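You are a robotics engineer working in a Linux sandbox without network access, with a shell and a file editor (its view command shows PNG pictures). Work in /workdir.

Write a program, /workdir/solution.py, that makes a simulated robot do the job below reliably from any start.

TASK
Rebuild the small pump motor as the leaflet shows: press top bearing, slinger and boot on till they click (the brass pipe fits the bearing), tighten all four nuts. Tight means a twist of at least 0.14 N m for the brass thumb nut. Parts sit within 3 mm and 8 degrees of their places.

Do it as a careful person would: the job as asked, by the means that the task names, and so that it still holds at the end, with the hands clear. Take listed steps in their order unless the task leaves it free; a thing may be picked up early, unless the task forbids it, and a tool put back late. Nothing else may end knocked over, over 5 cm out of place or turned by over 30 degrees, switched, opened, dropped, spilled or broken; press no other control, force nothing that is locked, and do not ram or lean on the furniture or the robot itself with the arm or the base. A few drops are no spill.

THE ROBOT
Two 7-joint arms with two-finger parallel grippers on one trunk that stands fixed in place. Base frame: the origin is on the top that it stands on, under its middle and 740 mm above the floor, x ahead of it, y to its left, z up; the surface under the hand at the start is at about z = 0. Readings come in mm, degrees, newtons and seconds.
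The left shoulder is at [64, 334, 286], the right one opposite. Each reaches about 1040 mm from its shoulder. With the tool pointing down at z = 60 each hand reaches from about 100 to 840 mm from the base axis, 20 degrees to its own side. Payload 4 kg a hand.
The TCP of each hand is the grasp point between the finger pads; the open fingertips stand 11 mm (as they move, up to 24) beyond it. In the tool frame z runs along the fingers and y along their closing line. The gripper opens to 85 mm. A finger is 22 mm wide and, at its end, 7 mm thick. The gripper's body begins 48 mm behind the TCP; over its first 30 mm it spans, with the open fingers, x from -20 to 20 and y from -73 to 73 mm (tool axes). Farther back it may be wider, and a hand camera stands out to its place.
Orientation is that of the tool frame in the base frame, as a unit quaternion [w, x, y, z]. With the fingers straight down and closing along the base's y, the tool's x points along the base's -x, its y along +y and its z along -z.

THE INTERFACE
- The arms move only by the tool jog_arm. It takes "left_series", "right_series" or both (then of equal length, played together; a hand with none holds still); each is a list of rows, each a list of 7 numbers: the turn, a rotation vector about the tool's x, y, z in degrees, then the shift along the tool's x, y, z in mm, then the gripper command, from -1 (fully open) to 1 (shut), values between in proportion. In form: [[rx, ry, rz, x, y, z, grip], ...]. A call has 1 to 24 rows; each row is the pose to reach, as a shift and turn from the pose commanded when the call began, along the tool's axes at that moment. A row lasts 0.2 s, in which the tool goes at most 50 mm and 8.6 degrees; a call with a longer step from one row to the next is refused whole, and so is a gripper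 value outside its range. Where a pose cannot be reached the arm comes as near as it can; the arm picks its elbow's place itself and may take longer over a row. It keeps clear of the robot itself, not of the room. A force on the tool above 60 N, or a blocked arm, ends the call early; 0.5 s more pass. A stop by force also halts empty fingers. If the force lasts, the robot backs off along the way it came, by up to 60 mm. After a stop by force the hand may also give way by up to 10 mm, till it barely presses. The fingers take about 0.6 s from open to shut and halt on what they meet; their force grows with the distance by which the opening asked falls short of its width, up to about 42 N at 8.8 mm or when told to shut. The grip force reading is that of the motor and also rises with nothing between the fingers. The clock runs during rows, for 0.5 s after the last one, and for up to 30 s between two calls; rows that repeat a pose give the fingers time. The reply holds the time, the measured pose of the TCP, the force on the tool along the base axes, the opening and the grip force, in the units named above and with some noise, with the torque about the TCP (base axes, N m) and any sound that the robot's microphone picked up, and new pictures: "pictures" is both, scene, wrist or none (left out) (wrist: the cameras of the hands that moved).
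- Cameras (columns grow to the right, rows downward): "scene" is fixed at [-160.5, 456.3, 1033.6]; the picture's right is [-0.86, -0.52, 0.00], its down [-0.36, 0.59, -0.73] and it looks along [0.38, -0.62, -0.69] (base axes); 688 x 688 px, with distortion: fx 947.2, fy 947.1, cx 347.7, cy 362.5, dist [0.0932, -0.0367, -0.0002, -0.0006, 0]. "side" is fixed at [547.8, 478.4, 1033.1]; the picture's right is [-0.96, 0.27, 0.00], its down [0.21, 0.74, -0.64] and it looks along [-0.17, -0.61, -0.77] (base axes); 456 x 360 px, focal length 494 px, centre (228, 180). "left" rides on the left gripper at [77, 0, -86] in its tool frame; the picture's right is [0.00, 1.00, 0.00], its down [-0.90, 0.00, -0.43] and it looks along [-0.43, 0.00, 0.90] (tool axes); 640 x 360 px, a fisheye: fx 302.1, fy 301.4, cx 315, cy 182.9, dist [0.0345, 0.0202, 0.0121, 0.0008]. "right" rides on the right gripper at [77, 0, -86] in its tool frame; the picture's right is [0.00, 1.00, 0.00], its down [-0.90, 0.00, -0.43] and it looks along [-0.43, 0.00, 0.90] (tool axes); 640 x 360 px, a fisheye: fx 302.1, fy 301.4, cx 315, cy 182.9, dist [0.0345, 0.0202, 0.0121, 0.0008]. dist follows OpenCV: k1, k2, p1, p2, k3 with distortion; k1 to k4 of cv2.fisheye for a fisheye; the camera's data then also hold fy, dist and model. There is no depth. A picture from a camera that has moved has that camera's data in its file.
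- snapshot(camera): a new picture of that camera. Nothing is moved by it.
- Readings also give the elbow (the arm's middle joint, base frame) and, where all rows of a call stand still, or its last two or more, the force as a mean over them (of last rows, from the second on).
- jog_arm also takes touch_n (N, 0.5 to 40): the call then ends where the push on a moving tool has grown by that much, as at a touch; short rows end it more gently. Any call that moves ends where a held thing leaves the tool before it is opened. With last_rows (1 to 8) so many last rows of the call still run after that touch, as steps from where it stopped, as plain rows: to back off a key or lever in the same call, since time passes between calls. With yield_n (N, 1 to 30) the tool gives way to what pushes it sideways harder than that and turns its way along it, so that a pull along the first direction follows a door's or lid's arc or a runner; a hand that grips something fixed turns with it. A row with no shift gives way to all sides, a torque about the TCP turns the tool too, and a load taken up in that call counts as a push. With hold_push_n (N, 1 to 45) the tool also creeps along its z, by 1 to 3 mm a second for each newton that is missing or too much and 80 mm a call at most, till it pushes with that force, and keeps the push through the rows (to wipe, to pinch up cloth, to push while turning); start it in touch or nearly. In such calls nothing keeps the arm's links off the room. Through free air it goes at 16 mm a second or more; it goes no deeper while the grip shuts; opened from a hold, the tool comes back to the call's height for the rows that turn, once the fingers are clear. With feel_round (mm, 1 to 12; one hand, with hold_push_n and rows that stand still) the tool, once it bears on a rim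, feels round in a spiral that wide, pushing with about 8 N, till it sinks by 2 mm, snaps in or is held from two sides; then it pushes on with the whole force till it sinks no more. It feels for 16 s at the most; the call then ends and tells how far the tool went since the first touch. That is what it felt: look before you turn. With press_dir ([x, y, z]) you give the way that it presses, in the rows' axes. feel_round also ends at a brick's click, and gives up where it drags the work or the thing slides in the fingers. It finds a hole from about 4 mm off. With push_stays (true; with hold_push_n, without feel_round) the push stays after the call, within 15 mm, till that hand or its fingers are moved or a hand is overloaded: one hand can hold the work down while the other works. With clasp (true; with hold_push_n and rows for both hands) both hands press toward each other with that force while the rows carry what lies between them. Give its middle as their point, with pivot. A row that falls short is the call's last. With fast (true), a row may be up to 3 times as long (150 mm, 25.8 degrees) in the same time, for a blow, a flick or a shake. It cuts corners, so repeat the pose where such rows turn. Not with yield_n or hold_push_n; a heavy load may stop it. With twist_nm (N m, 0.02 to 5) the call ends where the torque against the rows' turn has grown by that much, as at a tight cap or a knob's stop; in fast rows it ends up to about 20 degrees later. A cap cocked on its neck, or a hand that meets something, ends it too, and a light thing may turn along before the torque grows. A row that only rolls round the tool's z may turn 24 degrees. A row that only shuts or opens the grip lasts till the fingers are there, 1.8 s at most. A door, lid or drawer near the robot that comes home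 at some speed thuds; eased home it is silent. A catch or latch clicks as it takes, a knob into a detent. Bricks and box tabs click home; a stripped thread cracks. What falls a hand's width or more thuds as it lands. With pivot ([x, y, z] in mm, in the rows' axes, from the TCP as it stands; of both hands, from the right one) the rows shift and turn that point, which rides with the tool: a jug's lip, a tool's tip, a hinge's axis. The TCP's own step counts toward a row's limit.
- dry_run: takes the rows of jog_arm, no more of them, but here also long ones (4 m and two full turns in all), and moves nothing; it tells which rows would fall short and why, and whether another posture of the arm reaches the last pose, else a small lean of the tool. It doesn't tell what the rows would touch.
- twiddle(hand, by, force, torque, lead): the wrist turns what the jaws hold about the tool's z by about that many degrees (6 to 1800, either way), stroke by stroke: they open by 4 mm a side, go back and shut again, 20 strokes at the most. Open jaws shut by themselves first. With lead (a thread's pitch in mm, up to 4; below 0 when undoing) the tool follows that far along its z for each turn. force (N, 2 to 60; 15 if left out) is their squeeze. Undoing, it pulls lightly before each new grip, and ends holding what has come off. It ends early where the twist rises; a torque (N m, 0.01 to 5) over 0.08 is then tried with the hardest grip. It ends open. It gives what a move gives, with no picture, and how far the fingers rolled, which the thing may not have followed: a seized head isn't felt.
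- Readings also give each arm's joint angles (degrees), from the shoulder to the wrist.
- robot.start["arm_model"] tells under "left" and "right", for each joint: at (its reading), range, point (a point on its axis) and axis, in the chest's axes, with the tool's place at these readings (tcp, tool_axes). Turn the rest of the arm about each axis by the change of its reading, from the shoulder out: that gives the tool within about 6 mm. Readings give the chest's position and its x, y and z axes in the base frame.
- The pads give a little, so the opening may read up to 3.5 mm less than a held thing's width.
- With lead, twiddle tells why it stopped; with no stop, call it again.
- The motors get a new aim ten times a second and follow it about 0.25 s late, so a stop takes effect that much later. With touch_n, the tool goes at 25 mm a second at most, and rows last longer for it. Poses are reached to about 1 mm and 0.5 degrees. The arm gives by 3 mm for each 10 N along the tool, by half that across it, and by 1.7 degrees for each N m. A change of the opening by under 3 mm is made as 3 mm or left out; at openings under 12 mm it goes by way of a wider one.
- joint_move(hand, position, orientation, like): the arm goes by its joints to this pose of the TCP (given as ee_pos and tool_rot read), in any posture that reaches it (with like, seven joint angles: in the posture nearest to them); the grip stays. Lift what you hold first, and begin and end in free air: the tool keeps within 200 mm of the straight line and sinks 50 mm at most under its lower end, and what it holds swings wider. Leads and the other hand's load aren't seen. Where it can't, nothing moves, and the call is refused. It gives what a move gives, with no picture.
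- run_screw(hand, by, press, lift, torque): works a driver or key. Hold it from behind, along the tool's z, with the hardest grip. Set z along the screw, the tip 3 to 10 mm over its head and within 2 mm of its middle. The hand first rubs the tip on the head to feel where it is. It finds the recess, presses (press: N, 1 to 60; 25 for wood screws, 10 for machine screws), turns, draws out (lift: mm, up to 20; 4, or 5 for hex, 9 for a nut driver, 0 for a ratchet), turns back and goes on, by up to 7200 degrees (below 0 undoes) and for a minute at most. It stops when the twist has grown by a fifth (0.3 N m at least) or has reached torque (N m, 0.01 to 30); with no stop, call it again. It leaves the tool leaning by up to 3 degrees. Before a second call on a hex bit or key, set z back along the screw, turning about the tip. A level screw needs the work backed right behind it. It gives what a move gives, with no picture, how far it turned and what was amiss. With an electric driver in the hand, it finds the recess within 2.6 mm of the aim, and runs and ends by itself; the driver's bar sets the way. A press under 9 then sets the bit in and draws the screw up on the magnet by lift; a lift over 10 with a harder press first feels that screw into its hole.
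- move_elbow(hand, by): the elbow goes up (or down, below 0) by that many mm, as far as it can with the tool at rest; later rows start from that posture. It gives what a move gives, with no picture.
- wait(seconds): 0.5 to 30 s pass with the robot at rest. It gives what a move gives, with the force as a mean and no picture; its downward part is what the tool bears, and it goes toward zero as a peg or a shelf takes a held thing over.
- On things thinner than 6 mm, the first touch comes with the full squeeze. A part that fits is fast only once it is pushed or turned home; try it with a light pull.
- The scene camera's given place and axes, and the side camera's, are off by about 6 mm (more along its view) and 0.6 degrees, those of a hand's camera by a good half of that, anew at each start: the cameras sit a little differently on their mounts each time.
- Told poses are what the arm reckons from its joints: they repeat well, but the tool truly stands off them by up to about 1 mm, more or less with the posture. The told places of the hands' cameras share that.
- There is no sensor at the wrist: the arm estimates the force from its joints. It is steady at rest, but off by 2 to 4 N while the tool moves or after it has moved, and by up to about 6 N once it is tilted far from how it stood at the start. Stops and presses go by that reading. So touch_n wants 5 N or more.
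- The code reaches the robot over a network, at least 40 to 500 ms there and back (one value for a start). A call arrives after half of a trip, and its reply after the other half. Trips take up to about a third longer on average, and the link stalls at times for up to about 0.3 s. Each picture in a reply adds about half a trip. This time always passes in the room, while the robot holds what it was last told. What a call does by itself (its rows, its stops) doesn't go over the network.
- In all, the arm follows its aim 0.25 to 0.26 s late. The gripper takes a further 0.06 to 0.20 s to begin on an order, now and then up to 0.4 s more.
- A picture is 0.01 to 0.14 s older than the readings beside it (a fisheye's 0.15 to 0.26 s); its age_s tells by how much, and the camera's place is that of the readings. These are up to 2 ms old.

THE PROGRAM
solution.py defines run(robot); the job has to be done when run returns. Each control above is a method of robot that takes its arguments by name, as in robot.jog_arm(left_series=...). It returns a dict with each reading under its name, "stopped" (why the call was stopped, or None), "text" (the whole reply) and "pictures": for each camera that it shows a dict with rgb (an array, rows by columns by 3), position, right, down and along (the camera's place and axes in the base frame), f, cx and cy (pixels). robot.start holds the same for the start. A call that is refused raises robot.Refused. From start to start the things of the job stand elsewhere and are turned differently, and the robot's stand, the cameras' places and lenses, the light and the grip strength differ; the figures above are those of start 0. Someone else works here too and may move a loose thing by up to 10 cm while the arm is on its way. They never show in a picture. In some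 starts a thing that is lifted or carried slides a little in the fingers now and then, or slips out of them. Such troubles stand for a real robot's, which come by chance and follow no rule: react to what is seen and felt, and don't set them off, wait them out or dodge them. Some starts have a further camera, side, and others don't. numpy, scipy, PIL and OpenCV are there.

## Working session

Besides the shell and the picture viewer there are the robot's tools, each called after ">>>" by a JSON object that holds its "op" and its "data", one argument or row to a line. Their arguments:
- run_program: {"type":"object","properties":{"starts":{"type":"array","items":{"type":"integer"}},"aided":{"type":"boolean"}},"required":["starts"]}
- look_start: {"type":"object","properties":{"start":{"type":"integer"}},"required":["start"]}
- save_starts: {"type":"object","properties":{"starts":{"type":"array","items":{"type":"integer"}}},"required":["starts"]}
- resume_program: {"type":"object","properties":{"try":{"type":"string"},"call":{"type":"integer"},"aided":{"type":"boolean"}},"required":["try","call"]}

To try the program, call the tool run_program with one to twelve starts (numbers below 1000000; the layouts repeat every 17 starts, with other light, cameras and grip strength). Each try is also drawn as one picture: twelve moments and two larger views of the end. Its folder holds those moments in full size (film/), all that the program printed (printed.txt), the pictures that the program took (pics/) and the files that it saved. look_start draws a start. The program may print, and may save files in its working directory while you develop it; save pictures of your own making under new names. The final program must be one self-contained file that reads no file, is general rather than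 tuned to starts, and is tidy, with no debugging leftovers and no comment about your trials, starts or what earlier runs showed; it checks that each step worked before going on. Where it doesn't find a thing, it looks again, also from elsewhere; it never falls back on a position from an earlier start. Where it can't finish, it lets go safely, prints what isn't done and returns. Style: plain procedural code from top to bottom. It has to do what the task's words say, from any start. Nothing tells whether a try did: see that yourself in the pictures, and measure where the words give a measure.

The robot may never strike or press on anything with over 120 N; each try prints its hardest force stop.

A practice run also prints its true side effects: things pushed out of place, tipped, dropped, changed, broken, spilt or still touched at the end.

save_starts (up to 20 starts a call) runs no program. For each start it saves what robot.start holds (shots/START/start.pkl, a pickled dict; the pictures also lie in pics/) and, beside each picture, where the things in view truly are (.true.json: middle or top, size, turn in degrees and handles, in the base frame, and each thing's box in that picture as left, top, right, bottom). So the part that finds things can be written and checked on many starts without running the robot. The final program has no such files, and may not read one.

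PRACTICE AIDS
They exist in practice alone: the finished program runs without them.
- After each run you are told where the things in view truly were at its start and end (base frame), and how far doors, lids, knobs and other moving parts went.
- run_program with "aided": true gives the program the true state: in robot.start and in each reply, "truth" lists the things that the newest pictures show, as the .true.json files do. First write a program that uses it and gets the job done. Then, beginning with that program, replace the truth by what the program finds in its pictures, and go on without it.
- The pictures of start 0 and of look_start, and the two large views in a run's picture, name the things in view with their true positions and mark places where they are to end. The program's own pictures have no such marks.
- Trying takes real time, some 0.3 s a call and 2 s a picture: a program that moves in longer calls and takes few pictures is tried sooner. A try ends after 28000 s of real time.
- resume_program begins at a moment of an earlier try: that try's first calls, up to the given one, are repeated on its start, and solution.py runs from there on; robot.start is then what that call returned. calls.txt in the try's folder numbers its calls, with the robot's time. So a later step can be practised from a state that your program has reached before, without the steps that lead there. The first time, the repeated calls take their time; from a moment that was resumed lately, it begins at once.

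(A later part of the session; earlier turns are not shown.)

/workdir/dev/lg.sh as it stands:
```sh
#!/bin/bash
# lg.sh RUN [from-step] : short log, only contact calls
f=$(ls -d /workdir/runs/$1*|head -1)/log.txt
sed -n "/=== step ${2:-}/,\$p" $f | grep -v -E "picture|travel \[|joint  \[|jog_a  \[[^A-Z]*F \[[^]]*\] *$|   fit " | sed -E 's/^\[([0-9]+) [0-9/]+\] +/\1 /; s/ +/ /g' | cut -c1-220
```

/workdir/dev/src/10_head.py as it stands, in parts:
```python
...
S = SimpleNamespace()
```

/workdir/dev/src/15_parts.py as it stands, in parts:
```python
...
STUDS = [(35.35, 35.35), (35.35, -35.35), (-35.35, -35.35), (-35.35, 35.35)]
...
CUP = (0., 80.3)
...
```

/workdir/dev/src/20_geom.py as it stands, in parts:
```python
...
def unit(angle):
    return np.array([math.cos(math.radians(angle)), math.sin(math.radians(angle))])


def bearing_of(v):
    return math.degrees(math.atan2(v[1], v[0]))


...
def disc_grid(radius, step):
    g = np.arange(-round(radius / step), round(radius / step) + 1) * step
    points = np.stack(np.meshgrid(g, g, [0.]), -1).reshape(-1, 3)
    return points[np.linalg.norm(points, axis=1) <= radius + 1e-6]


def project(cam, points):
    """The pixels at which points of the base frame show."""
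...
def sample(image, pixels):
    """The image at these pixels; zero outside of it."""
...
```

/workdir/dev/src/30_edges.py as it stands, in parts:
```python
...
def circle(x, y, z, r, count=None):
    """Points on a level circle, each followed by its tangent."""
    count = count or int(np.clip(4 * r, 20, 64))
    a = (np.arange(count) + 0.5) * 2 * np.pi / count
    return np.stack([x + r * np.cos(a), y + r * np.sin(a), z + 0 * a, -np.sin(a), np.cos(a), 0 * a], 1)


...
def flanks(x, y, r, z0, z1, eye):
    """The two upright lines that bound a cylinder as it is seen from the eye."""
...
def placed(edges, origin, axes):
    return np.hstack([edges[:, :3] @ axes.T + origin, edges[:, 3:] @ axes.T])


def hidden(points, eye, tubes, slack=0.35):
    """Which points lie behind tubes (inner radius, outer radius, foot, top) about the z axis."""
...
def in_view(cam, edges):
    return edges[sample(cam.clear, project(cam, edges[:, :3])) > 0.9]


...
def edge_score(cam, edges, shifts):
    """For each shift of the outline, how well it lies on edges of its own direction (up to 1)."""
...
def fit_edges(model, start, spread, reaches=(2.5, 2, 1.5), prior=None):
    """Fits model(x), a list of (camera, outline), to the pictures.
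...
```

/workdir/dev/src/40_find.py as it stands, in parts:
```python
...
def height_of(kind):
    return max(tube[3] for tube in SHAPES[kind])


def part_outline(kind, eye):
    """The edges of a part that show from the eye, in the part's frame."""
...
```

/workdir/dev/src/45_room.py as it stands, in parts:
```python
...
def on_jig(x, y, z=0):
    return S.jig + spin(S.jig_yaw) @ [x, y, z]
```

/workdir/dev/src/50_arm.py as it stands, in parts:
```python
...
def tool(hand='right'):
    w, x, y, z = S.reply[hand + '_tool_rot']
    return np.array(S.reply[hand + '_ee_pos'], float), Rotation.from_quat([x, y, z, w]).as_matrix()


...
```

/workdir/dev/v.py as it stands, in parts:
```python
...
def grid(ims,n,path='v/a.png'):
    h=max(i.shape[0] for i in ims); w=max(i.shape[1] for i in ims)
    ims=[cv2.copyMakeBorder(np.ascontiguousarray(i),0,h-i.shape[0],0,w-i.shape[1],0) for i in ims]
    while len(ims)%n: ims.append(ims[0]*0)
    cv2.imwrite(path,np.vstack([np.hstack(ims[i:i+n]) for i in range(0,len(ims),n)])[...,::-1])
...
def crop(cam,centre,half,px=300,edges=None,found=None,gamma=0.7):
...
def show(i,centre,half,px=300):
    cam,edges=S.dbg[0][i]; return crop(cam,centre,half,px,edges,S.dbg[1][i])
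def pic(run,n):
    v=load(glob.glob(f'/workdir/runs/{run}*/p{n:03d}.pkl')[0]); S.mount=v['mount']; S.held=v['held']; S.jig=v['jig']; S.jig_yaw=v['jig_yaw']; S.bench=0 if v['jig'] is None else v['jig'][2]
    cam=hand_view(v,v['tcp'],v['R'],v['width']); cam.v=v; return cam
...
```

```bash
cd /workdir; cat runs/021_start9/log.txt | cut -c1-170 | sed -E 's/ +/ /g'
```

```text
[42 115/3] === step bearing after call 42
[42 115/3] take rotor [ 170.5 -174.3 126.5 5. 5. ] 22
[42 115/3] travel [ 176.4 -173.7 194.2 5. 5. ] [[380.0, 67.0, 165.0], [176.0, -174.0, 194.0]]
[43 116/4] jog_a [380.6 68.4 165.9 2.9 0.1] w 38.9 F [-0.2 0.7 1.8] 
[44 119/7] joint [ 175.9 -173.9 194. 5. 5. ] w 38.9 F [-0.1 0.9 0.9] 
[45 121/10] jog_a [ 176.1 -173.8 194. 5. 5. ] w 21.6 F [-0.1 0.8 0.8] 
[45 121/10] picture 1 bearing
[45 121/11] pinpoint rotor [ 0. -0.7] 0.43 (0.52, 0.84, 1)
[45 121/11] fit [ 0.1 -0.3 0. ] 0.61
[46 122/11] jog_a [ 174.2 -175.4 167.7 5. 5. ] w 21.6 F [0.1 0.8 2.5] 
[47 125/14] jog_a {'touch_n': 9} [ 170.7 -174.9 126.9 5. 5. ] w 21.6 F [0.2 0.1 3.4] 
[48 127/17] jog_a [ 170.8 -174.9 127. 5. 5. ] w 9.7 F [0.2 0.3 3.7] 
[48 127/17] picture 2 bearing
[48 127/17] gauge rotor 0.57 [0.06, 0.64, 0.13, -0.05] 0.72
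[49 128/19] jog_a [ 170.4 -175.5 156.9 5. 5. ] w 9.7 F [-0.6 1.6 -1.5] 
[49 128/19] set aside rotor [401.9 -72.7 127.1 -12.3 4.9]
[49 128/19] travel [401.9 -72.7 157.1 -12.3 4.9] [[171.0, -175.0, 156.0], [232.0, 10.0, 283.0], [402.0, -73.0, 157.0]]
[50 131/23] joint [232. 10.4 283.2 13.7 -0. ] w 9.7 F [-0.2 -0.8 -2. ] 
[51 133/26] joint [402. -72.7 157.1 -12.3 4.9] w 9.7 F [-1.3 1.9 0.2] 
[52 134/27] jog_a [401.5 -73. 131.2 -12.3 4.9] w 9.7 F [-0.6 0.8 -1.7] 
[53 136/29] jog_a {'touch_n': 6} [401.8 -72.2 127.2 -12.3 4.9] w 9.7 F [-0.4 -0.8 2.2] 
[54 137/31] jog_a [401.6 -72.4 127.3 -12.3 4.9] w 19.9 F [-0.1 0. 1.2] 
[55 139/32] jog_a [407.5 -74.4 193.5 -12.3 4.9] w 19.9 F [-1.2 0.9 1.3] 
[55 139/33] take bearing [ 109.6 -109.5 27.7 270. -5. ] 42
[56 142/36] jog_a [407.3 -74.2 192.6 -12.3 4.9] w 42.0 F [-1.1 1.1 1.1] 
[56 142/36] travel [ 109.6 -106.3 64.5 270. -5. ] [[408.0, -74.0, 205.0], [110.0, -106.0, 65.0]]
[57 143/37] jog_a [407.1 -74.6 205.3 -12.3 4.9] w 42.0 F [0.3 1.2 1. ] 
[58 150/42] joint [ 109.8 -105.9 64.7 -90. -5. ] w 42.0 F [-1.3 1.6 -0.5] 
[59 151/45] jog_a [ 109.9 -105.9 64.7 -90. -5. ] w 42.0 F [-1.3 1.6 -0.5] 
[59 151/45] picture 3 bearing
[59 151/45] pinpoint bearing [-0.7 -0.7] 0.52 (0.72, 0.72, 1)
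[59 151/45] fit [-0.1 -0.2 0. ] 0.66
[60 152/46] jog_a [ 108.7 -109.7 37.1 -90. -5. ] w 42.0 F [-1.5 1.5 1.5] 
[61 153/47] jog_a {'touch_n': 9} [ 108.6 -110. 27.3 -90. -5. ] w 42.0 F [-1.2 2. 1.9] 
[62 155/50] jog_a [ 108.6 -110.1 27.3 -90. -5. ] w 30.0 F [-1.2 2.1 2. ] 
[62 155/50] picture 4 bearing
[62 155/50] gauge bearing 0.64 [-0.19, 0.26, 0.06, 0.0] 0.6
[63 156/52] jog_a [ 108.7 -110.5 57.8 -90. -5. ] w 30.0 F [0.5 1. 0. ] 
[63 156/52] travel [399.5 -71.7 212.4 0. -5. ] [[109.0, -110.0, 58.0], [400.0, -72.0, 212.0]]
[64 163/60] joint [399.4 -71.6 212.5 0. -5. ] w 30.0 F [-2.1 0.9 1.9] 
[65 164/63] jog_a [399.3 -71.6 212.3 0. -5. ] w 30.0 F [-2.2 0.9 1.9] 
[65 164/63] picture 5 bearing
[65 164/63] gauge bearing 0.75 [-1.61, 0.44, 0.12, 0.0] 0.81
[65 164/63] pinpoint rotor [ 0. -0.7] 0.44 (0.48, 0.91, 1)
[65 164/63] fit [0.2 0.3 0. ] 0.66
[66 166/64] jog_a [401.4 -71.7 197.6 0. -5. ] w 30.0 F [0.7 1.4 2. ] 
[67 167/65] jog_a [401.2 -71.8 169.3 0. -5. ] w 30.0 F [-0.7 0.4 3.6] 
[68 170/69] jog_a {'touch_n': 6} [401.1 -71.9 127.4 0. -5. ] w 30.0 F [-0.8 0.8 2.9] 
[69 173/71] jog_a {'touch_n': 5} [401.9 -71.5 122.6 0. -5. ] w 30.0 F [-2.1 1.8 3.5] stopped in row 7 : TOUCH
[69 173/71] dry fit 94.97
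[70 174/74] jog_a [401.8 -71.5 122.6 0. -5. ] w 30.0 F [-2. 1.7 3.4] 
[70 174/74] picture 6 bearing
[71 176/77] jog_a [401.2 -72.3 172.6 0. -5. ] w 30.0 F [0. 0.6 1.3] 
[72 178/79] jog_a [401.5 -72.1 212.9 0. -5. ] w 30.0 F [-1.7 1. 0.8] 
[72 178/79] picture 7 bearing
[72 178/79] set aside bearing [200.4 87.9 27.6 34.3 -5. ]
[72 178/79] travel [200.4 87.9 57.6 34.3 -5. ] [[401.0, -72.0, 213.0], [200.0, 88.0, 167.0]]
[73 180/82] joint [200.3 88.3 166.7 34.3 -5. ] w 30.0 F [-0.8 1.2 2.3] 
[74 182/83] jog_a [200. 87.7 57.4 34.3 -5. ] w 30.0 F [-0.1 1.2 2.9] 
[75 183/85] jog_a [200.6 87.9 31.7 34.3 -5. ] w 30.0 F [-1.4 0.4 2.7] 
[76 185/87] jog_a {'touch_n': 6} [200.1 87.8 27.4 34.3 -5. ] w 30.0 F [-0.3 0.5 3.6] stopped in row 4 : TOUCH
[77 186/88] jog_a [200.1 87.7 27.4 34.3 -5. ] w 39.7 F [-0.4 0.5 3.2] 
[78 187/89] jog_a [197.9 86.1 64.9 34.3 -5. ] w 39.7 F [-0.6 0.4 1.6] 
[78 187/89] take bearing [ 462.7 -382.1 28.1 85. 25. ] 42
[78 187/89] travel [ 464.1 -366.5 61.6 85. 25. ] [[198.0, 86.0, 165.0], [464.0, -367.0, 245.0]]
[79 189/91] jog_a [197.9 85.5 165.5 34.3 -5. ] w 39.7 F [-2. 1.2 2.3] 
[80 195/96] joint [ 464.6 -366.5 245.1 85. 25. ] w 39.7 F [-1. 3.4 0.7] 
[81 197/100] jog_a [ 464. -366.9 61.7 85. 25. ] w 39.7 F [-0.9 1.9 2.2] 
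[82 198/102] jog_a [ 463.8 -367. 61.8 85. 25. ] w 42.8 F [-0.9 1.9 2.1] 
[82 198/102] picture 8 bearing
[82 198/102] pinpoint bearing [0. 2.1] 0.39 (0.66, 0.59, 1)
[82 198/102] fit [0.7 0.2 0. ] 0.68
[83 200/104] jog_a [ 463.6 -375.8 37. 85. 25. ] w 42.8 F [0.1 1.1 2. ] 
[84 201/105] jog_a {'touch_n': 9} [ 463.6 -379.8 27.9 85. 25. ] w 42.8 F [0.1 3.3 1.6] 
[85 203/109] jog_a [ 463.6 -379.9 27.9 85. 25. ] w 30.0 F [0.1 3.5 1.4] 
[85 203/109] picture 9 bearing
[85 203/109] gauge bearing 0.62 [-0.28, 0.42, 0.01, -0.0] 0.47
[86 204/112] jog_a [ 463.3 -379.1 58.5 85. 25. ] w 30.0 F [-1. 1.2 -0.7] 
[86 204/112] travel [405.3 -72. 212.8 0. 25. ] [[463.0, -380.0, 167.0], [405.0, -72.0, 213.0]]
[87 206/115] jog_a [ 463.3 -379.5 167.7 85. 25. ] w 30.0 F [-1.5 2.8 1.8] 
[88 211/124] joint [405.7 -72. 213.4 0. 25. ] w 30.0 F [ 1.4 -0.6 0.2] 
[89 212/129] jog_a [405.6 -72. 213.1 0. 25. ] w 30.0 F [ 1.4 -0.6 0.3] 
[89 212/129] picture 10 bearing
[89 212/129] gauge bearing 0.77 [-0.35, 0.13, 0.39, -0.0] 0.91
[89 212/129] pinpoint rotor [-1.4 0. ] 0.44 (0.52, 0.85, 1)
[89 212/129] fit [-0.1 -0.2 -0. ] 0.72
[90 213/130] jog_a [404.8 -71.6 197.8 0. 25. ] w 30.0 F [ 0.4 -0.5 0.4] 
[91 214/132] jog_a [404. -72.3 169.4 0. 25. ] w 30.0 F [-0.7 0.6 0.9] 
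[92 218/137] jog_a {'touch_n': 6} [404.4 -71.8 127.9 0. 25. ] w 30.0 F [ 0.9 -1.7 -0.6] 
[93 221/141] jog_a {'touch_n': 5} [404.4 -72. 114.4 0. 25. ] w 30.0 F [ 1. -0.1 -0.1] 
[93 221/141] dry fit 86.42
[94 222/144] jog_a [404.4 -72. 114.4 0. 25. ] w 30.0 F [ 1. 0. -0.3] 
[94 222/144] picture 11 bearing
[95 225/147] jog_a [404.5 -71.9 172.9 0. 25. ] w 30.0 F [-2. -0.2 -0.7] 
[96 226/150] jog_a [404.1 -72. 212.9 0. 25. ] w 30.0 F [0.7 1.9 0.5] 
[96 226/150] picture 12 bearing
[96 226/151] set aside bearing [144.1 -49.5 28. 37. 25. ]
[96 226/151] travel [144.1 -49.5 58. 37. 25. ] [[404.0, -72.0, 213.0], [144.0, -50.0, 128.0]]
[97 229/154] joint [144.1 -49.2 128.3 37. 25. ] w 30.0 F [1.4 1.8 1.9] 
[98 230/155] jog_a [143.6 -50.1 57.6 37. 25. ] w 30.0 F [ 0.1 2.6 -0.5] 
[99 231/157] jog_a [144. -49.6 31.9 37. 25. ] w 30.0 F [-1.5 2. -0.6] 
[100 233/159] jog_a {'touch_n': 6} [144. -49.4 27.7 37. 25. ] w 30.0 F [-0.7 1.7 1.6] stopped in row 4 : TOUCH
[101 234/160] jog_a [144. -49.4 27.7 37. 25. ] w 40.3 F [-0.7 1.7 1.4] 
[102 235/161] jog_a [156.5 -40.2 62.3 37. 25. ] w 40.3 F [-0.3 1.2 -0.6] 
```

```bash
cd /workdir; cut -c1-420 runs/020_start9/printed.txt; dev/lg.sh 018 nut0 | head -40
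```

```text
739.0 [416.1, 103.2, 155.0] 22.1 [-1.5, 0.9, 1.6] [-0.04, 0.01, 0.02] [] None
798.5 [415.7, 103.0, 153.1] 32.8 [-1.7, 0.0, 0.2] [0.01, -0.17, -0.08] [('fingers rolled', 810.0), ('strokes', 6)] None
['time_s: 798.5', 'fingers rolled: 810.0', 'strokes: 6']
[([415.0, 103.0, 130.0], -139.0, [123.0, 136.0])]
869.2 [415.7, 103.2, 151.3] 32.8 [-1.6, -1.7, 0.6] [0.27, -0.15, -0.09] [('fingers rolled', 910.0), ('strokes', 6)] None
['time_s: 869.2', 'fingers rolled: 910.0', 'strokes: 6']
[([415.0, 103.0, 128.0], 26.0, [121.0, 134.0])]
933.8 [415.4, 102.9, 150.3] 32.8 [-1.9, -0.3, 0.7] [0.06, -0.14, -0.03] [('fingers rolled', 563.0), ('strokes', 6)] the twist at the wrist rose to the torque asked for
['time_s: 933.8', 'fingers rolled: 563.0', 'strokes: 6', 'stopped: the twist at the wrist rose to the torque asked for']
[([415.0, 103.0, 126.0], 132.0, [120.0, 133.0])]
945.8 [415.3, 103.0, 150.3] 32.8 [-2.2, -0.4, 0.8] [0.15, -0.34, 0.02] [('fingers rolled', 2.0), ('strokes', 2)] the twist at the wrist rose to the torque asked for
['time_s: 945.8', 'fingers rolled: 2.0', 'strokes: 2', 'stopped: the twist at the wrist rose to the torque asked for']
[([415.0, 103.0, 126.0], 119.0, [120.0, 133.0])]
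336 === step nut0 after call 336
336 take nut [273.6 -83.7 28.7 0. 0. ] 33.4
339 pinpoint nut [0. 0.] 0.36 (0.82, 0.44, 1)
341 jog_a {'touch_n': 9} [273.4 -83.5 28.7 0. -0. ] w 33.6 F [-1.4 0.8 2.6] 
342 gauge nut 0.87 [0.31, 0.51, 0.02, 0.0] 0.98
347 gauge nut 0.79 [-0.35, 0.0, 0.91, 0.0] 0.82
350 jog_a {'touch_n': 5} [415.9 103.2 154.8 -45. 0. ] w 22.1 F [-1. 0.8 1.6] 
350 foot [ 35.3 35.6 125.2]
352 twidd {'by': 1800, 'lead': 2, 'torque': 0.2} [ 415.6 103. 152.9 -135.2 0.6] w 32.8 F [-0.7 0.6 0.1] fingers rolled: 810.0 strokes: 6
353 === step nut1 after call 353
353 take nut [203.6 -5. 28.7 345. 0. ] 33.4
356 pinpoint nut [0. 0.] 0.46 (0.82, 0.56, 1)
358 jog_a {'touch_n': 9} [203.2 -4.9 28.2 -15. -0. ] w 32.8 F [0.4 1.2 2. ] 
359 gauge nut 0.84 [-0.05, 0.63, 0.02, 0.0] 0.9
364 gauge nut 0.78 [-0.53, -0.12, 0.43, 0.0] 0.69
367 jog_a {'touch_n': 5} [415.5 32.6 153.6 45. 0. ] w 22.1 F [0.3 1.2 1.5] 
367 foot [ 34.9 -35.1 124.9]
369 twidd {'by': 1800, 'lead': 2, 'torque': 0.2} [ 415.2 32.1 151.1 -155.3 0.5] w 32.8 F [-1.4 0. 0.1] fingers rolled: 920.0 strokes: 6
370 === step nut2 after call 370
370 take nut [231.6 -83. 28.7 0. 0. ] 33.4
373 pinpoint nut [0. 0.] 0.36 (0.83, 0.43, 1)
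375 jog_a {'touch_n': 9} [231.2 -82.6 28.7 0. -0. ] w 32.8 F [-1.1 0.7 0.4] 
376 gauge nut 0.85 [-0.05, 0.71, 0.01, 0.0] 0.9
380 gauge nut 0.81 [-0.16, -0.18, 0.98, 0.0] 0.74
383 jog_a {'touch_n': 5} [345.1 32.5 155.1 -45. 0. ] w 22.1 F [-2.4 -0.7 1.6] 
383 foot [-35.7 -34.8 125.3]
385 twidd {'by': 1800, 'lead': 2, 'torque': 0.2} [ 345.7 32.8 153.5 -154.8 -0.1] w 33.6 F [-1.6 0. 1. ] fingers rolled: 830.0 strokes: 6
386 === step nut3 after call 386
386 take nut [ 335. -238.3 28.7 355. 0. ] 33.4
389 pinpoint nut [0. 0.] 0.31 (0.84, 0.37, 1)
391 jog_a {'touch_n': 9} [ 334.5 -238.3 29. -5. -0. ] w 33.6 F [-1.3 -0.9 1.3] 
392 gauge nut 0.86 [0.13, 0.6, 0.02, 0.0] 1.0
397 gauge nut 0.79 [-0.81, -0.09, 0.76, 0.0] 0.85
400 jog_a {'touch_n': 5} [344.9 103.3 156.3 45. 0. ] w 21.6 F [-1.7 -2.1 3.4] 
400 foot [-35.3 35.9 126.7]
402 twidd {'by': 1800, 'lead': 2, 'torque': 0.2} [ 345.1 103.1 151.3 -145.3 0.6] w 32.3 F [-1.8 0.4 0.5] fingers rolled: 910.0 strokes: 6
403 === step slinger after call 403
403 take slinger [181.6 219. 27.9 0. 0. ] 29.0
406 pinpoint slinger [-1.4 0. ] 0.48 (0.62, 0.77, 1)
408 jog_a {'touch_n': 9} [180.7 219. 27.5 0. -0. ] w 29.6 F [0.2 0.1 0.8] 
```

```bash
cd /workdir; dev/lg.sh 018 slinger | head -70; dev/lg.sh 018 bell | head -22; dev/lg.sh 010 spring | head -40
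```

```text
403 === step slinger after call 403
403 take slinger [181.6 219. 27.9 0. 0. ] 29.0
406 pinpoint slinger [-1.4 0. ] 0.48 (0.62, 0.77, 1)
408 jog_a {'touch_n': 9} [180.7 219. 27.5 0. -0. ] w 29.6 F [0.2 0.1 0.8] 
409 gauge slinger 0.59 [-0.03, 0.54, 0.02, -0.0] 0.73
413 gauge slinger 0.66 [0.58, 0.16, -0.29, -0.0] 0.65
416 jog_a {'touch_n': 7} [379.8 67.8 170.5 0. -0. ] w 18.1 F [-1.2 0.4 2. ] 
417 jog_a {'touch_n': 5} [379.9 67.6 162.2 0. -0. ] w 18.1 F [-1.9 -0.1 2.3] 
417 foot [ -0.1 -0.1 134.6]
422 jog_a [380.3 68. 157.9 0. -0. ] w 18.1 F [-2.6 0.2 19.2] heard: snap
422 foot [ 0.5 0.5 130.3]
425 === step capacitor after call 425
425 take capacitor [288.2 13. 60. 205. 0. ] 37.0
428 pinpoint capacitor [0.7 0. ] 0.6 (0.7, 0.86, 1)
430 jog_a {'touch_n': 9} [ 288.2 12.9 60.3 -155. -0. ] w 36.8 F [-2. 1.1 1.9] 
431 gauge capacitor 0.34 [0.1, 0.48, 0.0, -0.01] 0.26
436 gauge capacitor 0.55 [-2.27, 0.46, 0.61, 2.89] 0.3
439 jog_a {'touch_n': 7} [380.8 147.4 74.1 90. -0. ] w 24.4 F [-1.6 0.7 0.8] 
440 jog_a {'touch_n': 5} [380.6 147.8 72.7 90. -0. ] w 24.4 F [-0.7 0.4 1.8] stopped in row 7 : TOUCH
440 foot [ 0.2 81.2 12.1]
441 jog_a {'hold_push_n': 8, 'feel_round': 3} [379.9 148.6 72.4 90. -0. ] w 24.4 F [-0.6 -3.7 10.9] the right tool went since the first touch: [-0.9, 1.1, 0.0]
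441 foot [-0.1 81.8 11.8]
444 === step boot after call 444
444 take boot [288.6 88.8 29.7 185. 15. ] 42.6
447 pinpoint boot [-0.7 0. ] 0.3 (0.7, 0.43, 1)
449 jog_a {'touch_n': 9} [ 287.4 88.7 29.4 -175. 15. ] w 42.4 F [-3.1 1.5 2.8] 
450 gauge boot 0.37 [-0.11, 0.49, -0.0, 0.0] 0.22
451 set aside boot [ 218. 66.5 29.4 -168.5 15. ]
454 jog_a {'touch_n': 6} [ 218.1 66.8 29.1 -168.5 15. ] w 30.9 F [-1.8 -0.1 6.4] 
456 take boot [220.5 67.3 29.6 305. 0. ] 42.6
458 pinpoint boot [ 0. -0.7] 0.62 (0.72, 0.85, 1)
460 jog_a {'touch_n': 9} [220.6 66.3 29.3 -55. -0. ] w 43.7 F [-1.4 -0.4 2.2] 
461 gauge boot 0.65 [0.32, 0.48, -0.05, -0.0] 0.82
466 gauge boot 0.61 [-1.3, -0.12, -1.27, 0.0] 0.7
469 jog_a {'touch_n': 7} [380.6 148.6 91. 90. -0. ] w 30.9 F [-1.1 1.9 2. ] stopped in row 7 : TOUCH
470 jog_a {'touch_n': 5} [380.4 148.5 91. 90. -0. ] w 30.9 F [-0.8 0.9 1.6] stopped in row 5 : TOUCH
470 foot [ 0.4 80.7 62.8]
471 jog_a {'hold_push_n': 8, 'feel_round': 3} [380.2 150.8 90.7 90. -0. ] w 30.9 F [-0.4 -4.6 10.3] the right tool went since the first touch: [-0.4, 1.9, 0.0]
471 foot [ 0.2 82.9 62.5]
475 jog_a {'touch_n': 5} [380.9 148.5 107.7 90. -0. ] w 0.0 F [-1.4 1.1 2.6] stopped in row 12 : TOUCH
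475 touch 83.49
479 jog_a [381.5 148.5 106.2 90. -0. ] w 0.0 F [-3.1 -1.6 21.2] heard: snap
481 pressed 81.89
483 === step end after call 483
23 === step spring after call 23
23 take spring [329.6 177. 26.7 340. 0. ] 41.0
24 jog_a [160.4 156.9 300. 0. -0. ] w 41.6 F [-0.7 -0.2 2.9] q3 0 
26 jog_a [329.6 177.1 61. -20. -0. ] w 41.6 F [ 0.4 -0.5 2.3] q3 1 
27 jog_a [329.3 176.9 61.3 -20. -0. ] w 41.6 F [0.8 0.3 2.7] q3 1 
27 pinpoint spring [-1.4 0.7] 0.6 (0.54, 0.81, 1)
28 jog_a [328.7 177.9 33.9 -20. -0. ] w 41.6 F [-1.3 -0.9 2. ] q3 1 
29 jog_a {'touch_n': 9} [328.9 177.7 26.4 -20. -0. ] w 41.6 F [ 0.4 -0.1 2.2] q3 1 
30 jog_a [328.9 177.6 26.3 -20. -0. ] w 28.8 F [ 0.5 -0.1 2.1] q3 1 
30 gauge spring 0.48 [0.39, 0.4, -0.01, -0.0] 0.57
31 jog_a [328.7 177.3 56.7 -20. -0. ] w 28.8 F [-0.5 1.4 2.1] q3 1 
32 jog_a [328.3 177.2 167.1 -20. -0. ] w 28.8 F [0. 0.6 2.3] q3 1 
34 jog_a [379.8 67.3 72.7 0. -0. ] w 28.8 F [ 0.2 -0.3 1.3] q3 -1 
35 jog_a [379.8 67.2 73.1 0. -0. ] w 28.8 F [ 0.1 -0.1 1.2] q3 -1 
35 gauge spring 0.59 [0.02, -0.12, -1.06, -0.0] 0.61
36 jog_a [380.1 67.7 66.3 0. -0. ] w 28.8 F [-1.4 0.9 3.2] q3 -1 
37 jog_a [379.9 67.7 55.9 0. -0. ] w 28.8 F [-0.9 -0.2 1. ] q3 -1 
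38 jog_a {'touch_n': 7} [380.2 67.7 52.3 0. -0. ] w 28.8 F [0.1 1.1 3.4] q3 -1 stopped in row 3 (right hand): the force on the tool changed by as much as was asked; the commanded pose now lies on the row's line, as far a
38 foot [ 0. 0.4 27.1]
39 jog_a {'hold_push_n': 8, 'feel_round': 3} [380.5 68.6 52.3 2.9 0.1] w 28.8 F [-2.1 -0.1 8.7] q3 -2 the right tool went since the first touch: [0.1, 0.5, 0.0]
39 foot [ 0.3 1.4 27.1] right joints allow a turn about the tool's z of: [170.0, -270.0]|the right tool went since the first touch: [0.1, 0.5, 0.0]
40 jog_a [380.5 68.6 52.3 2.9 0.1] w 28.8 F [-2.1 0. 8.6] q3 -2 
41 jog_a [380.2 68.3 52.3 2.9 0.1] w 38.9 F [-1.1 1.2 1. ] q3 -2 
42 jog_a [380.6 68. 131.6 2.9 0.1] w 38.9 F [-0.8 0.7 1.2] q3 -2 
42 === step bearing after call 42
42 take bearing [ 109.7 -109.5 27.7 85. 5. ] 42
43 jog_a [379.7 68.5 245.3 2.9 0.1] w 38.9 F [-0.7 2. 0.9] q3 -2 
45 jog_a [ 110.1 -106.4 65. 85. 5. ] w 41.6 F [-0.8 1.2 1. ] q3 -2 
45 pinpoint bearing [-2.1 2.8] 0.25 (0.55, 0.46, 1)
46 jog_a [ 107.7 -105.7 37.6 85. 5. ] w 41.6 F [-0.9 0.2 3.2] q3 -1 
47 jog_a {'touch_n': 9} [ 107.9 -106.4 27.8 85. 5. ] w 41.6 F [0.5 1.5 1.5] q3 -1 
48 jog_a [ 107.9 -106.3 28.2 85. 5. ] w 29.6 F [0. 2.4 1. ] q3 -1 
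48 gauge bearing 0.68 [-3.05, 0.11, 0.03, 0.0] 0.57
49 jog_a [ 107.4 -106. 58. 85. 5. ] w 29.6 F [0.2 1.4 0.8] q3 -1 
49 set aside bearing [140.8 -49.3 28. 80.8 5. ]
51 jog_a [140.8 -50.2 31.9 80.8 5. ] w 29.6 F [-1.9 1.3 1. ] q3 -1 
52 jog_a {'touch_n': 6} [140.8 -48.7 28.1 80.8 5. ] w 29.6 F [ 0.3 -0.4 1.7] q3 -1 stopped in row 4 (right hand): the force on the tool changed by as much as was asked; the commanded pose now lies on the row's line, as f
53 jog_a [140.8 -48.7 28. 80.8 5. ] w 39.7 F [ 0.3 -0.4 1.5] q3 -1 
54 jog_a [141.2 -46.6 65.2 80.8 5. ] w 39.7 F [-2.1 0.5 1.2] q3 -1 
54 take bearing [140.4 -52.5 27.6 10. 0. ] 42
```

```bash
cd /workdir; grep -h -E "picture" runs/010_start9/log.txt | tail -14 | tr '\n' ';'; echo; grep -h -E "picture" runs/019_start9/log.txt | tr '\n' ';' | sed -E 's/ +/ /g; s/ [0-9]+\/[0-9]+\] picture//g'; echo;  grep -h -E "picture" runs/018_start9/log.txt | tr '\n' ';' | sed -E 's/ +/ /g; s/ [0-9]+\/[0-9]+\] picture//g'
```

```text
[21 60/99]     picture 10 ;[23 63/105]     picture 11 ;[27 76/129]     picture 12 spring;[30 80/136]     picture 13 spring;[35 88/150]     picture 14 spring;[40 111/195]     picture 15 spring;[42 115/201]     picture 16 spring;[45 122/213]     picture 17 bearing;[48 126/220]     picture 18 bearing;[56 140/244]     picture 19 bearing;[59 144/251]     picture 20 bearing;[63 152/268]     picture 21 bearing;[67 157/279]     picture 22 bearing;[69 160/283]     picture 23 bearing;
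[46 1 bearing;[49 2 bearing;[59 3 bearing;[62 4 bearing;[67 5 bearing;[71 6 bearing;[73 7 bearing;[78 8 stator;[82 9 stator;[85 10 stator;[89 11 stator;[93 12 stator;[95 13 stator;[99 14 rotor;[102 15 rotor;[106 16 rotor;[112 17 rotor;[114 18 fan;[117 19 fan;[121 20 fan;[126 21 fan;[128 22 fan;[132 23 sleeve;[135 24 sleeve;[139 25 sleeve;[144 26 sleeve;[146 27 sleeve;[149 28 top;[152 29 top;[160 30 top;[163 31 top;[167 32 top;[172 33 top;[174 34 top;[177 35 pipe;[180 36 pipe;[184 37 pipe;
[287 1 spacer1;[290 2 spacer1;[295 3 spacer1;[300 4 spacer1;[302 5 spacer1;[305 6 spacer2;[308 7 spacer2;[312 8 spacer2;[317 9 spacer2;[319 10 spacer2;[322 11 spacer3;[325 12 spacer3;[329 13 spacer3;[334 14 spacer3;[336 15 spacer3;[339 16 nut0;[342 17 nut0;[347 18 nut0;[351 19 nut0;[353 20 nut0;[356 21 nut1;[359 22 nut1;[364 23 nut1;[368 24 nut1;[370 25 nut1;[373 26 nut2;[376 27 nut2;[380 28 nut2;[384 29 nut2;[386 30 nut2;[389 31 nut3;[392 32 nut3;[397 33 nut3;[401 34 nut3;[403 35 nut3;[406 36 slinger;[409 37 slinger;[413 38 slinger;[423 39 slinger;[425 40 slinger;[428 41 capacitor;[431 42 capacitor;[436 43 capacitor;[442 44 capacitor;[444 45 capacitor;[447 46 boot;[450 47 boot;[458 48 boot;[461 49 boot;[466 50 boot;[483 51 boot;
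```

```bash
cd /workdir; python3 - <<'E'
exec(open('dev/v.py').read())
ims=[]
for run,n,c in [('010',14,(0,0,27)),('010',15,(0,0,27)),('010',16,(0,0,22)),('019',7,(0,0,27)),('019',13,(0,0,90)),('019',17,(0,0,120)),('019',22,(0,0,110)),('019',27,(0,0,120)),('019',34,(0,0,125)),('018',15,(0,0,120)),('018',35,(0,0,120)),('018',40,(0,0,130)),('018',45,(0,80,60)),('018',51,(0,80,70)),('018',41,None)]:
    cam=pic(run,n)
    ims.append(crop(cam,on_jig(*c) if c else [288,13,50],45,px=280))
grid(ims,5)
E
```

```text
(no output)
```

View /workdir/v/a.png

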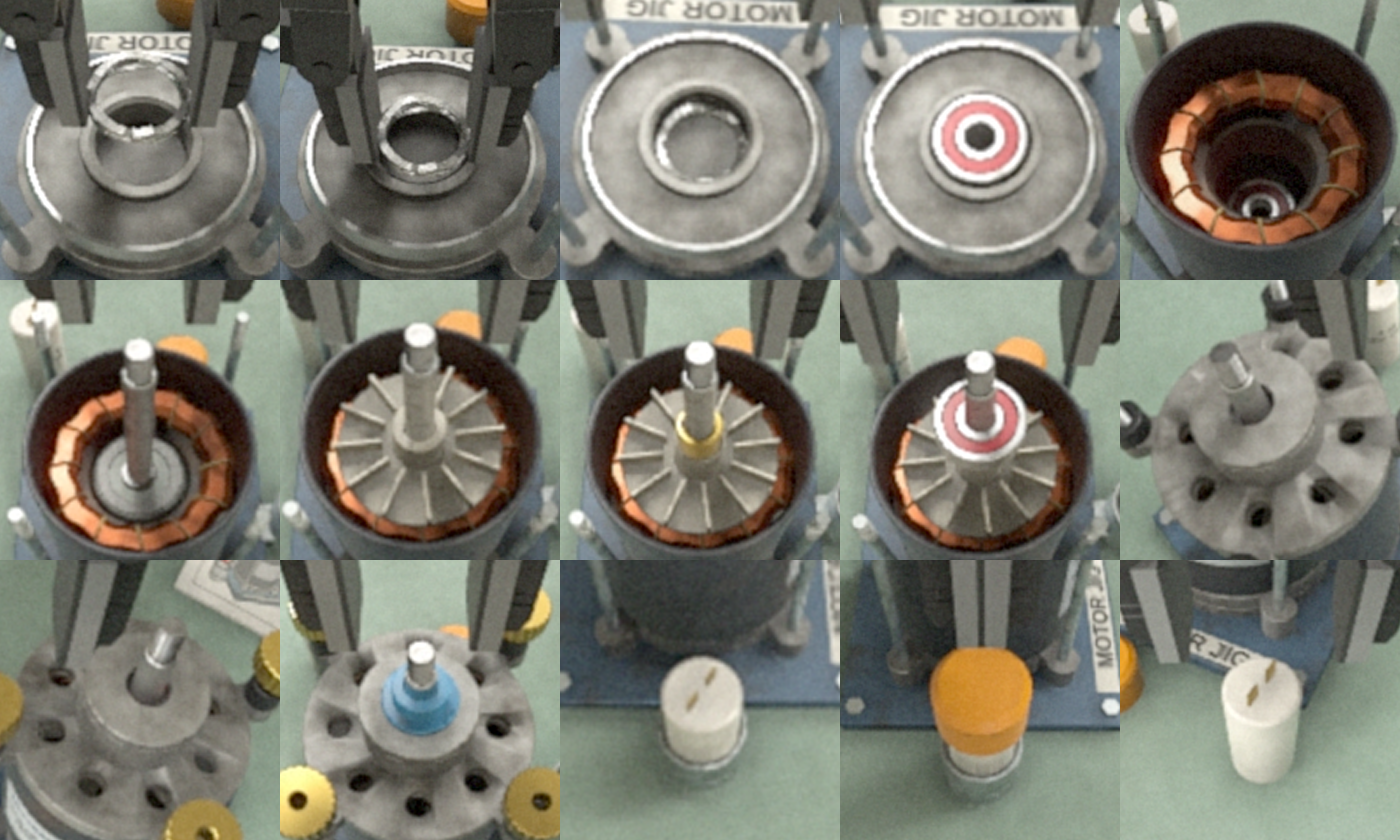

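```bash
cd /workdir; cat > dev/t12.py <<'E'
exec(open('dev/v.py').read())
def zscan(cam,kind,xy,zs):
    out=[]
    for z in zs:
        o=on_jig(*xy,z)
        e=part_outline(kind,cam.eye-o)
        e=e[e[:,2]>height_of(kind)-(25 if kind!='fan' else 5)]
        e=in_view(cam,placed(e,o,np.eye(3)))
        if kind=='spring': e=e[~hidden(e[:,:3]-S.jig,cam.eye-S.jig,[(15.25,19.6,0,26.9)])]
        out.append(edge_score(cam,e,disc_grid(1,0.5)).max())
    return np.array(out)
for run,n,kind,xy,seat in [('010',16,'spring',(0,0),14),('019',7,'bearing',(0,0),22),('019',13,'stator',(0,0),22),('019',17,'rotor',(0,0),22),('019',22,'fan',(0,0),76),('019',27,'sleeve',(0,0),103.5),('019',34,'bearing',(0,0),116.7),('018',15,'bell',(0,0),98),('018',15,'spacer',STUDS[3],110),('018',5,'spacer',STUDS[1],110),('018',10,'spacer',STUDS[2],110),('018',20,'nut',STUDS[0],123),('018',35,'nut',STUDS[3],123),('018',40,'slinger',(0,0),130.3),('018',45,'capacitor',CUP,12),('018',51,'boot',CUP,61.5)]:
    cam=pic(run,n); dz=np.arange(-6,20,1.)
    s=zscan(cam,kind,xy,seat+dz)
    print(kind,dz[s.argmax()],' '.join('%2d'%(100*v) for v in s))
ims=[]
for n,o in ((41,None),(42,None),(43,None),(45,on_jig(*CUP,12))):
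    cam=pic('018',n)
    if n==43: o=cam.tcp+cam.tool@S.held.foot
    elif o is None: o=np.array([288.2,13.3,S.bench])
    ims.append(crop(cam,o+[0,0,45],28,px=340,edges=placed(part_outline('capacitor',cam.eye-o),o,np.eye(3))))
for n,o in ((46,None),(48,None),(49,None),(50,None)):
    cam=pic('018',n)
    if n==50: o=cam.tcp+cam.tool@S.held.foot
    elif n==46: o=np.array([287.4,88.7,S.bench])
    else: o=np.array([220.6,66.3,S.bench])
    ims.append(crop(cam,o+[0,0,15],28,px=340,edges=placed(part_outline('boot',cam.eye-o),o,np.eye(3))))
grid(ims,4)
E
python3 dev/t12.py
```

```text
spring -2.0 50 56 59 62 62 62 62 61 61 58 53 48 49 49 50 50 49 49 49 49 48 49 47 45 42 40
bearing -2.0 80 82 84 85 85 85 85 84 84 82 76 74 70 67 65 61 58 54 49 45 43 40 35 30 26 23
stator 0.0 32 34 38 44 46 49 52 52 50 45 37 32 27 21 17 17 18 20 21 20 21 20 18 16 15 15
rotor -1.0 16 27 42 59 69 73 73 73 70 59 45 30 16  6 13 16 16 19 21 20 19 15 15 13 11  2
fan 1.0 23 31 38 44 46 46 46 46 46 46 45 43 37 29 21 16 14 13 13 12  8  4  0  0  0 -1
sleeve 3.0 28 29 31 36 40 40 40 41 41 41 39 34 30 28 25 23 21 19 13 10  3  3  2  2 -1 -5
bearing 1.0 42 48 55 60 65 69 70 70 70 69 69 65 59 48 43 39 38 35 33 28 22 19 20 19 17 14
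bell 0.0 16 19 22 30 39 43 43 42 41 39 35 31 29 25 22 19 17 14 11 12 11 11 10 11 15 15
spacer 0.0 25 21 25 34 43 47 48 47 47 46 39 26 24 28 30 33 31 33 27 18  8  0 -9 -4 -2  0
spacer -2.0 19 29 41 47 49 49 49 48 43 35 26 25 25 25 27 25 23 20 11  2 -6 -5 -2 -2 -2 -2
spacer -2.0 18 27 40 46 47 46 45 43 37 28 25 30 34 36 36 35 36 29 19  2 -13 -6 -2  0  2  4
nut -2.0 43 56 67 72 74 73 73 71 64 47 33 17  9 10  9 10 11 11 10  7  5  2 -2 -6 -7 -2
nut -1.0 38 56 67 70 70 70 68 63 52 40 27 10  7  7 10 10 11  9  6  0 -1 -2 -5 -7 -6 -3
slinger 1.0 32 36 40 42 43 44 45 45 43 39 36 33 28 26 25 22 18 15 15 16 17 16 15 11 10  7
capacitor 1.0 71 73 75 77 77 77 77 78 77 75 74 71 65 57 52 46 43 39 34 31 29 29 27 25 23 21
boot 1.0 55 59 60 61 62 62 63 64 62 59 54 49 43 40 37 37 33 29 27 26 22 20 18 15 11  6
```

View /workdir/v/a.png

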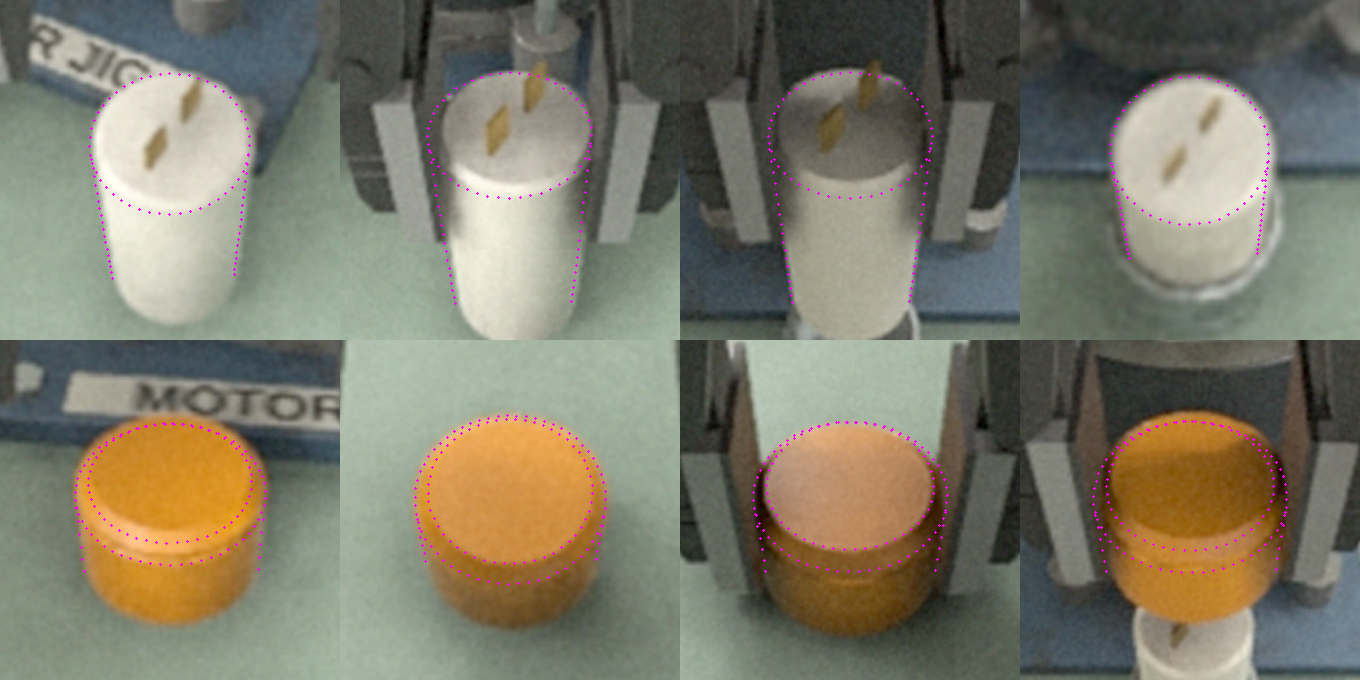

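```bash
cd /workdir; cat > dev/t13.py <<'E'
exec(open('dev/v.py').read())
ims=[]
for ns,xy,p0 in (((41,42),(288.2,13.3),(12,54,11.2,55.5,0)),((48,49),(220.6,66.3),(15.3,20,13,22.4,0))):
    cams=[pic('018',n) for n in ns]
    def outline(cam,x):
        o=np.array([xy[0]+x[0],xy[1]+x[1],S.bench]); r,zs,rt,zt,zf=x[2:]
        eye=cam.eye-np.array([*xy,0]); d=unit(bearing_of(eye))
        f=circle(0,0,zf,r,48); t=circle(0,0,zt,rt,48); c=circle(0,0,0,1,48)
        return placed(np.vstack([f[c[:,:2]@d>0.4],t,flanks(0,0,r,3,p0[1]-1,eye)]),o,np.eye(3))
    masks=[sample(c.clear,project(c,outline(c,np.r_[0,0,p0])[:,:3]))>0.9 for c in cams]
    x,share=fit_edges(lambda x:[(c,outline(c,x)[m]) for c,m in zip(cams,masks)],np.r_[0,0,p0],[1,1,1,.01,1,2,0.01],(3,2.5,2,1.5,1.5))
    print(x,share)
    ims+=[show(i,[*xy,p0[1]*0.6],30,400) for i in range(2)]
grid(ims,4)
E
python3 dev/t13.py
```

```text
[ 1.49 -0.19 12.72 54.   11.49 55.34  0.  ] 0.8242424242424242
[-0.41  0.29 15.6  20.   13.37 21.72 -0.  ] 0.7007299270072993
```

View /workdir/v/a.png

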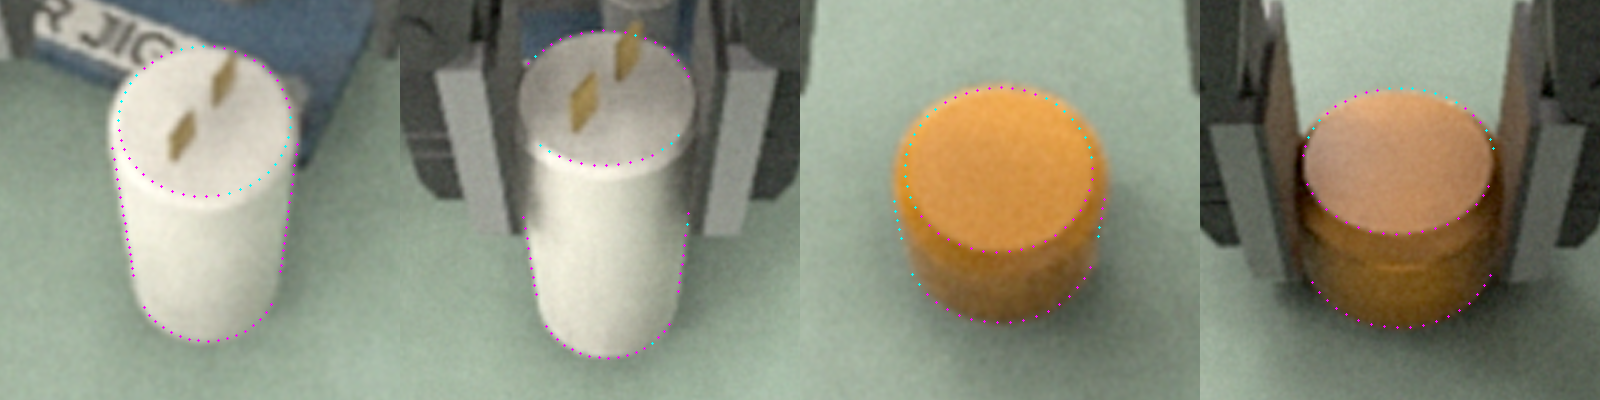

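```bash
cd /workdir; cat dev/t9.py | head -50; ls runs/007_start0; cat dev/t10.py | head -40
```

```text
exec(open('dev/v.py').read())
cal=load('dev/cal007.pkl')
NAME={'spring':'spring','bearing':'bearing','stator':'stator','rotor':'rotor','fan':'fan','sleeve':'sleeve','bell':'bell','spacer':'spacer','capacitor':'capacitor','nut':'nut'}
for s in [int(a) for a in sys.argv[1:]] or cal:
    S.mount,o,yaw=cal[s]; S.bench=o[2]; t0=time.time()
    cams=[hand_view(v,v['tcp'],v['R'],v['width']) for v in load(f'runs/007_start{s}/views.pkl') if v['tag'] in('survey','calib')]
    G=ground_grid(o[:2]+[-400,-490],o[:2]+[180,240])
    T=truth(s); print('start',s)
    for kind in SHAPES:
        n=COUNTS.get(kind,1); res=[]
        for c in candidates(cams,kind,G,n+7):
            p,q=examine(cams,kind,c)
            t=min(T,key=lambda t:np.linalg.norm(t['centre'][:2]-p)); d=np.linalg.norm(t['centre'][:2]-p)
            res.append((q,S.why,(t['name'].split()[-1]+' %.1f'%d) if d<8 else str((p-o[:2]).round())))
        res.sort(reverse=True)
        print('  %-9s'%kind,' '.join('%.2f %s %s%s'%(q,w[:2],nm,' ||' if i==n-1 else ',') for i,(q,w,nm) in enumerate(res[:n+1]) if i>=n-1))
    print('%.1f s'%(time.time()-t0))
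calls.txt
film
film.png
log.txt
pics
printed.txt
solution.py
views.pkl
exec(open('dev/v.py').read())
cal=load('dev/cal007.pkl'); ims=[]; out={}
for s in [int(a) for a in sys.argv[1:]] or cal:
    S.mount,o,yaw=cal[s]; S.bench=o[2]; S.jig=o; S.jig_yaw=yaw; S.base=np.array([60,-330.]); t0=time.time()
    cams=[hand_view(v,v['tcp'],v['R'],v['width']) for v in load(f'runs/007_start{s}/views.pkl') if v['tag'] in('survey','calib')]
    G=ground_grid(o[:2]+[-400,-490],o[:2]+[180,240])
    T=truth(s); wanted=[k for k in SHAPES for _ in range(COUNTS.get(k,1))]
    S.loose=find_parts(cams,wanted,G)
    print('start',s,len(S.loose),'of',len(wanted),end=' ')
    for t in T:
        p=min(S.loose,key=lambda p:np.linalg.norm(t['centre'][:2]-p.xy))
        if np.linalg.norm(t['centre'][:2]-p.xy)>3 or p.kind not in t['name']: print('MISS',t['name'],t['centre'],p.kind,p.xy,end=' ')
    print([(p.kind,round(p.sure,2)) for p in S.loose[-3:]])
    map_bench(cams); print('  wall',S.wall-o[1],'%.1f s'%(time.time()-t0))
    im=cv2.applyColorMap(np.uint8(np.clip(S.heights*2,0,255)),cv2.COLORMAP_JET)[...,::-1].copy()
    for p in S.loose: cv2.circle(im,tuple(((p.xy-S.corner)/2).round().astype(int)[::-1].tolist()),int(reach_of(p.kind)/2),(255,255,255))
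    ims.append(im[::-1,::-1]); out[s]=dict(vars(S))
grid(ims,3); pickle.dump(out,open('dev/state007.pkl','wb'))
```

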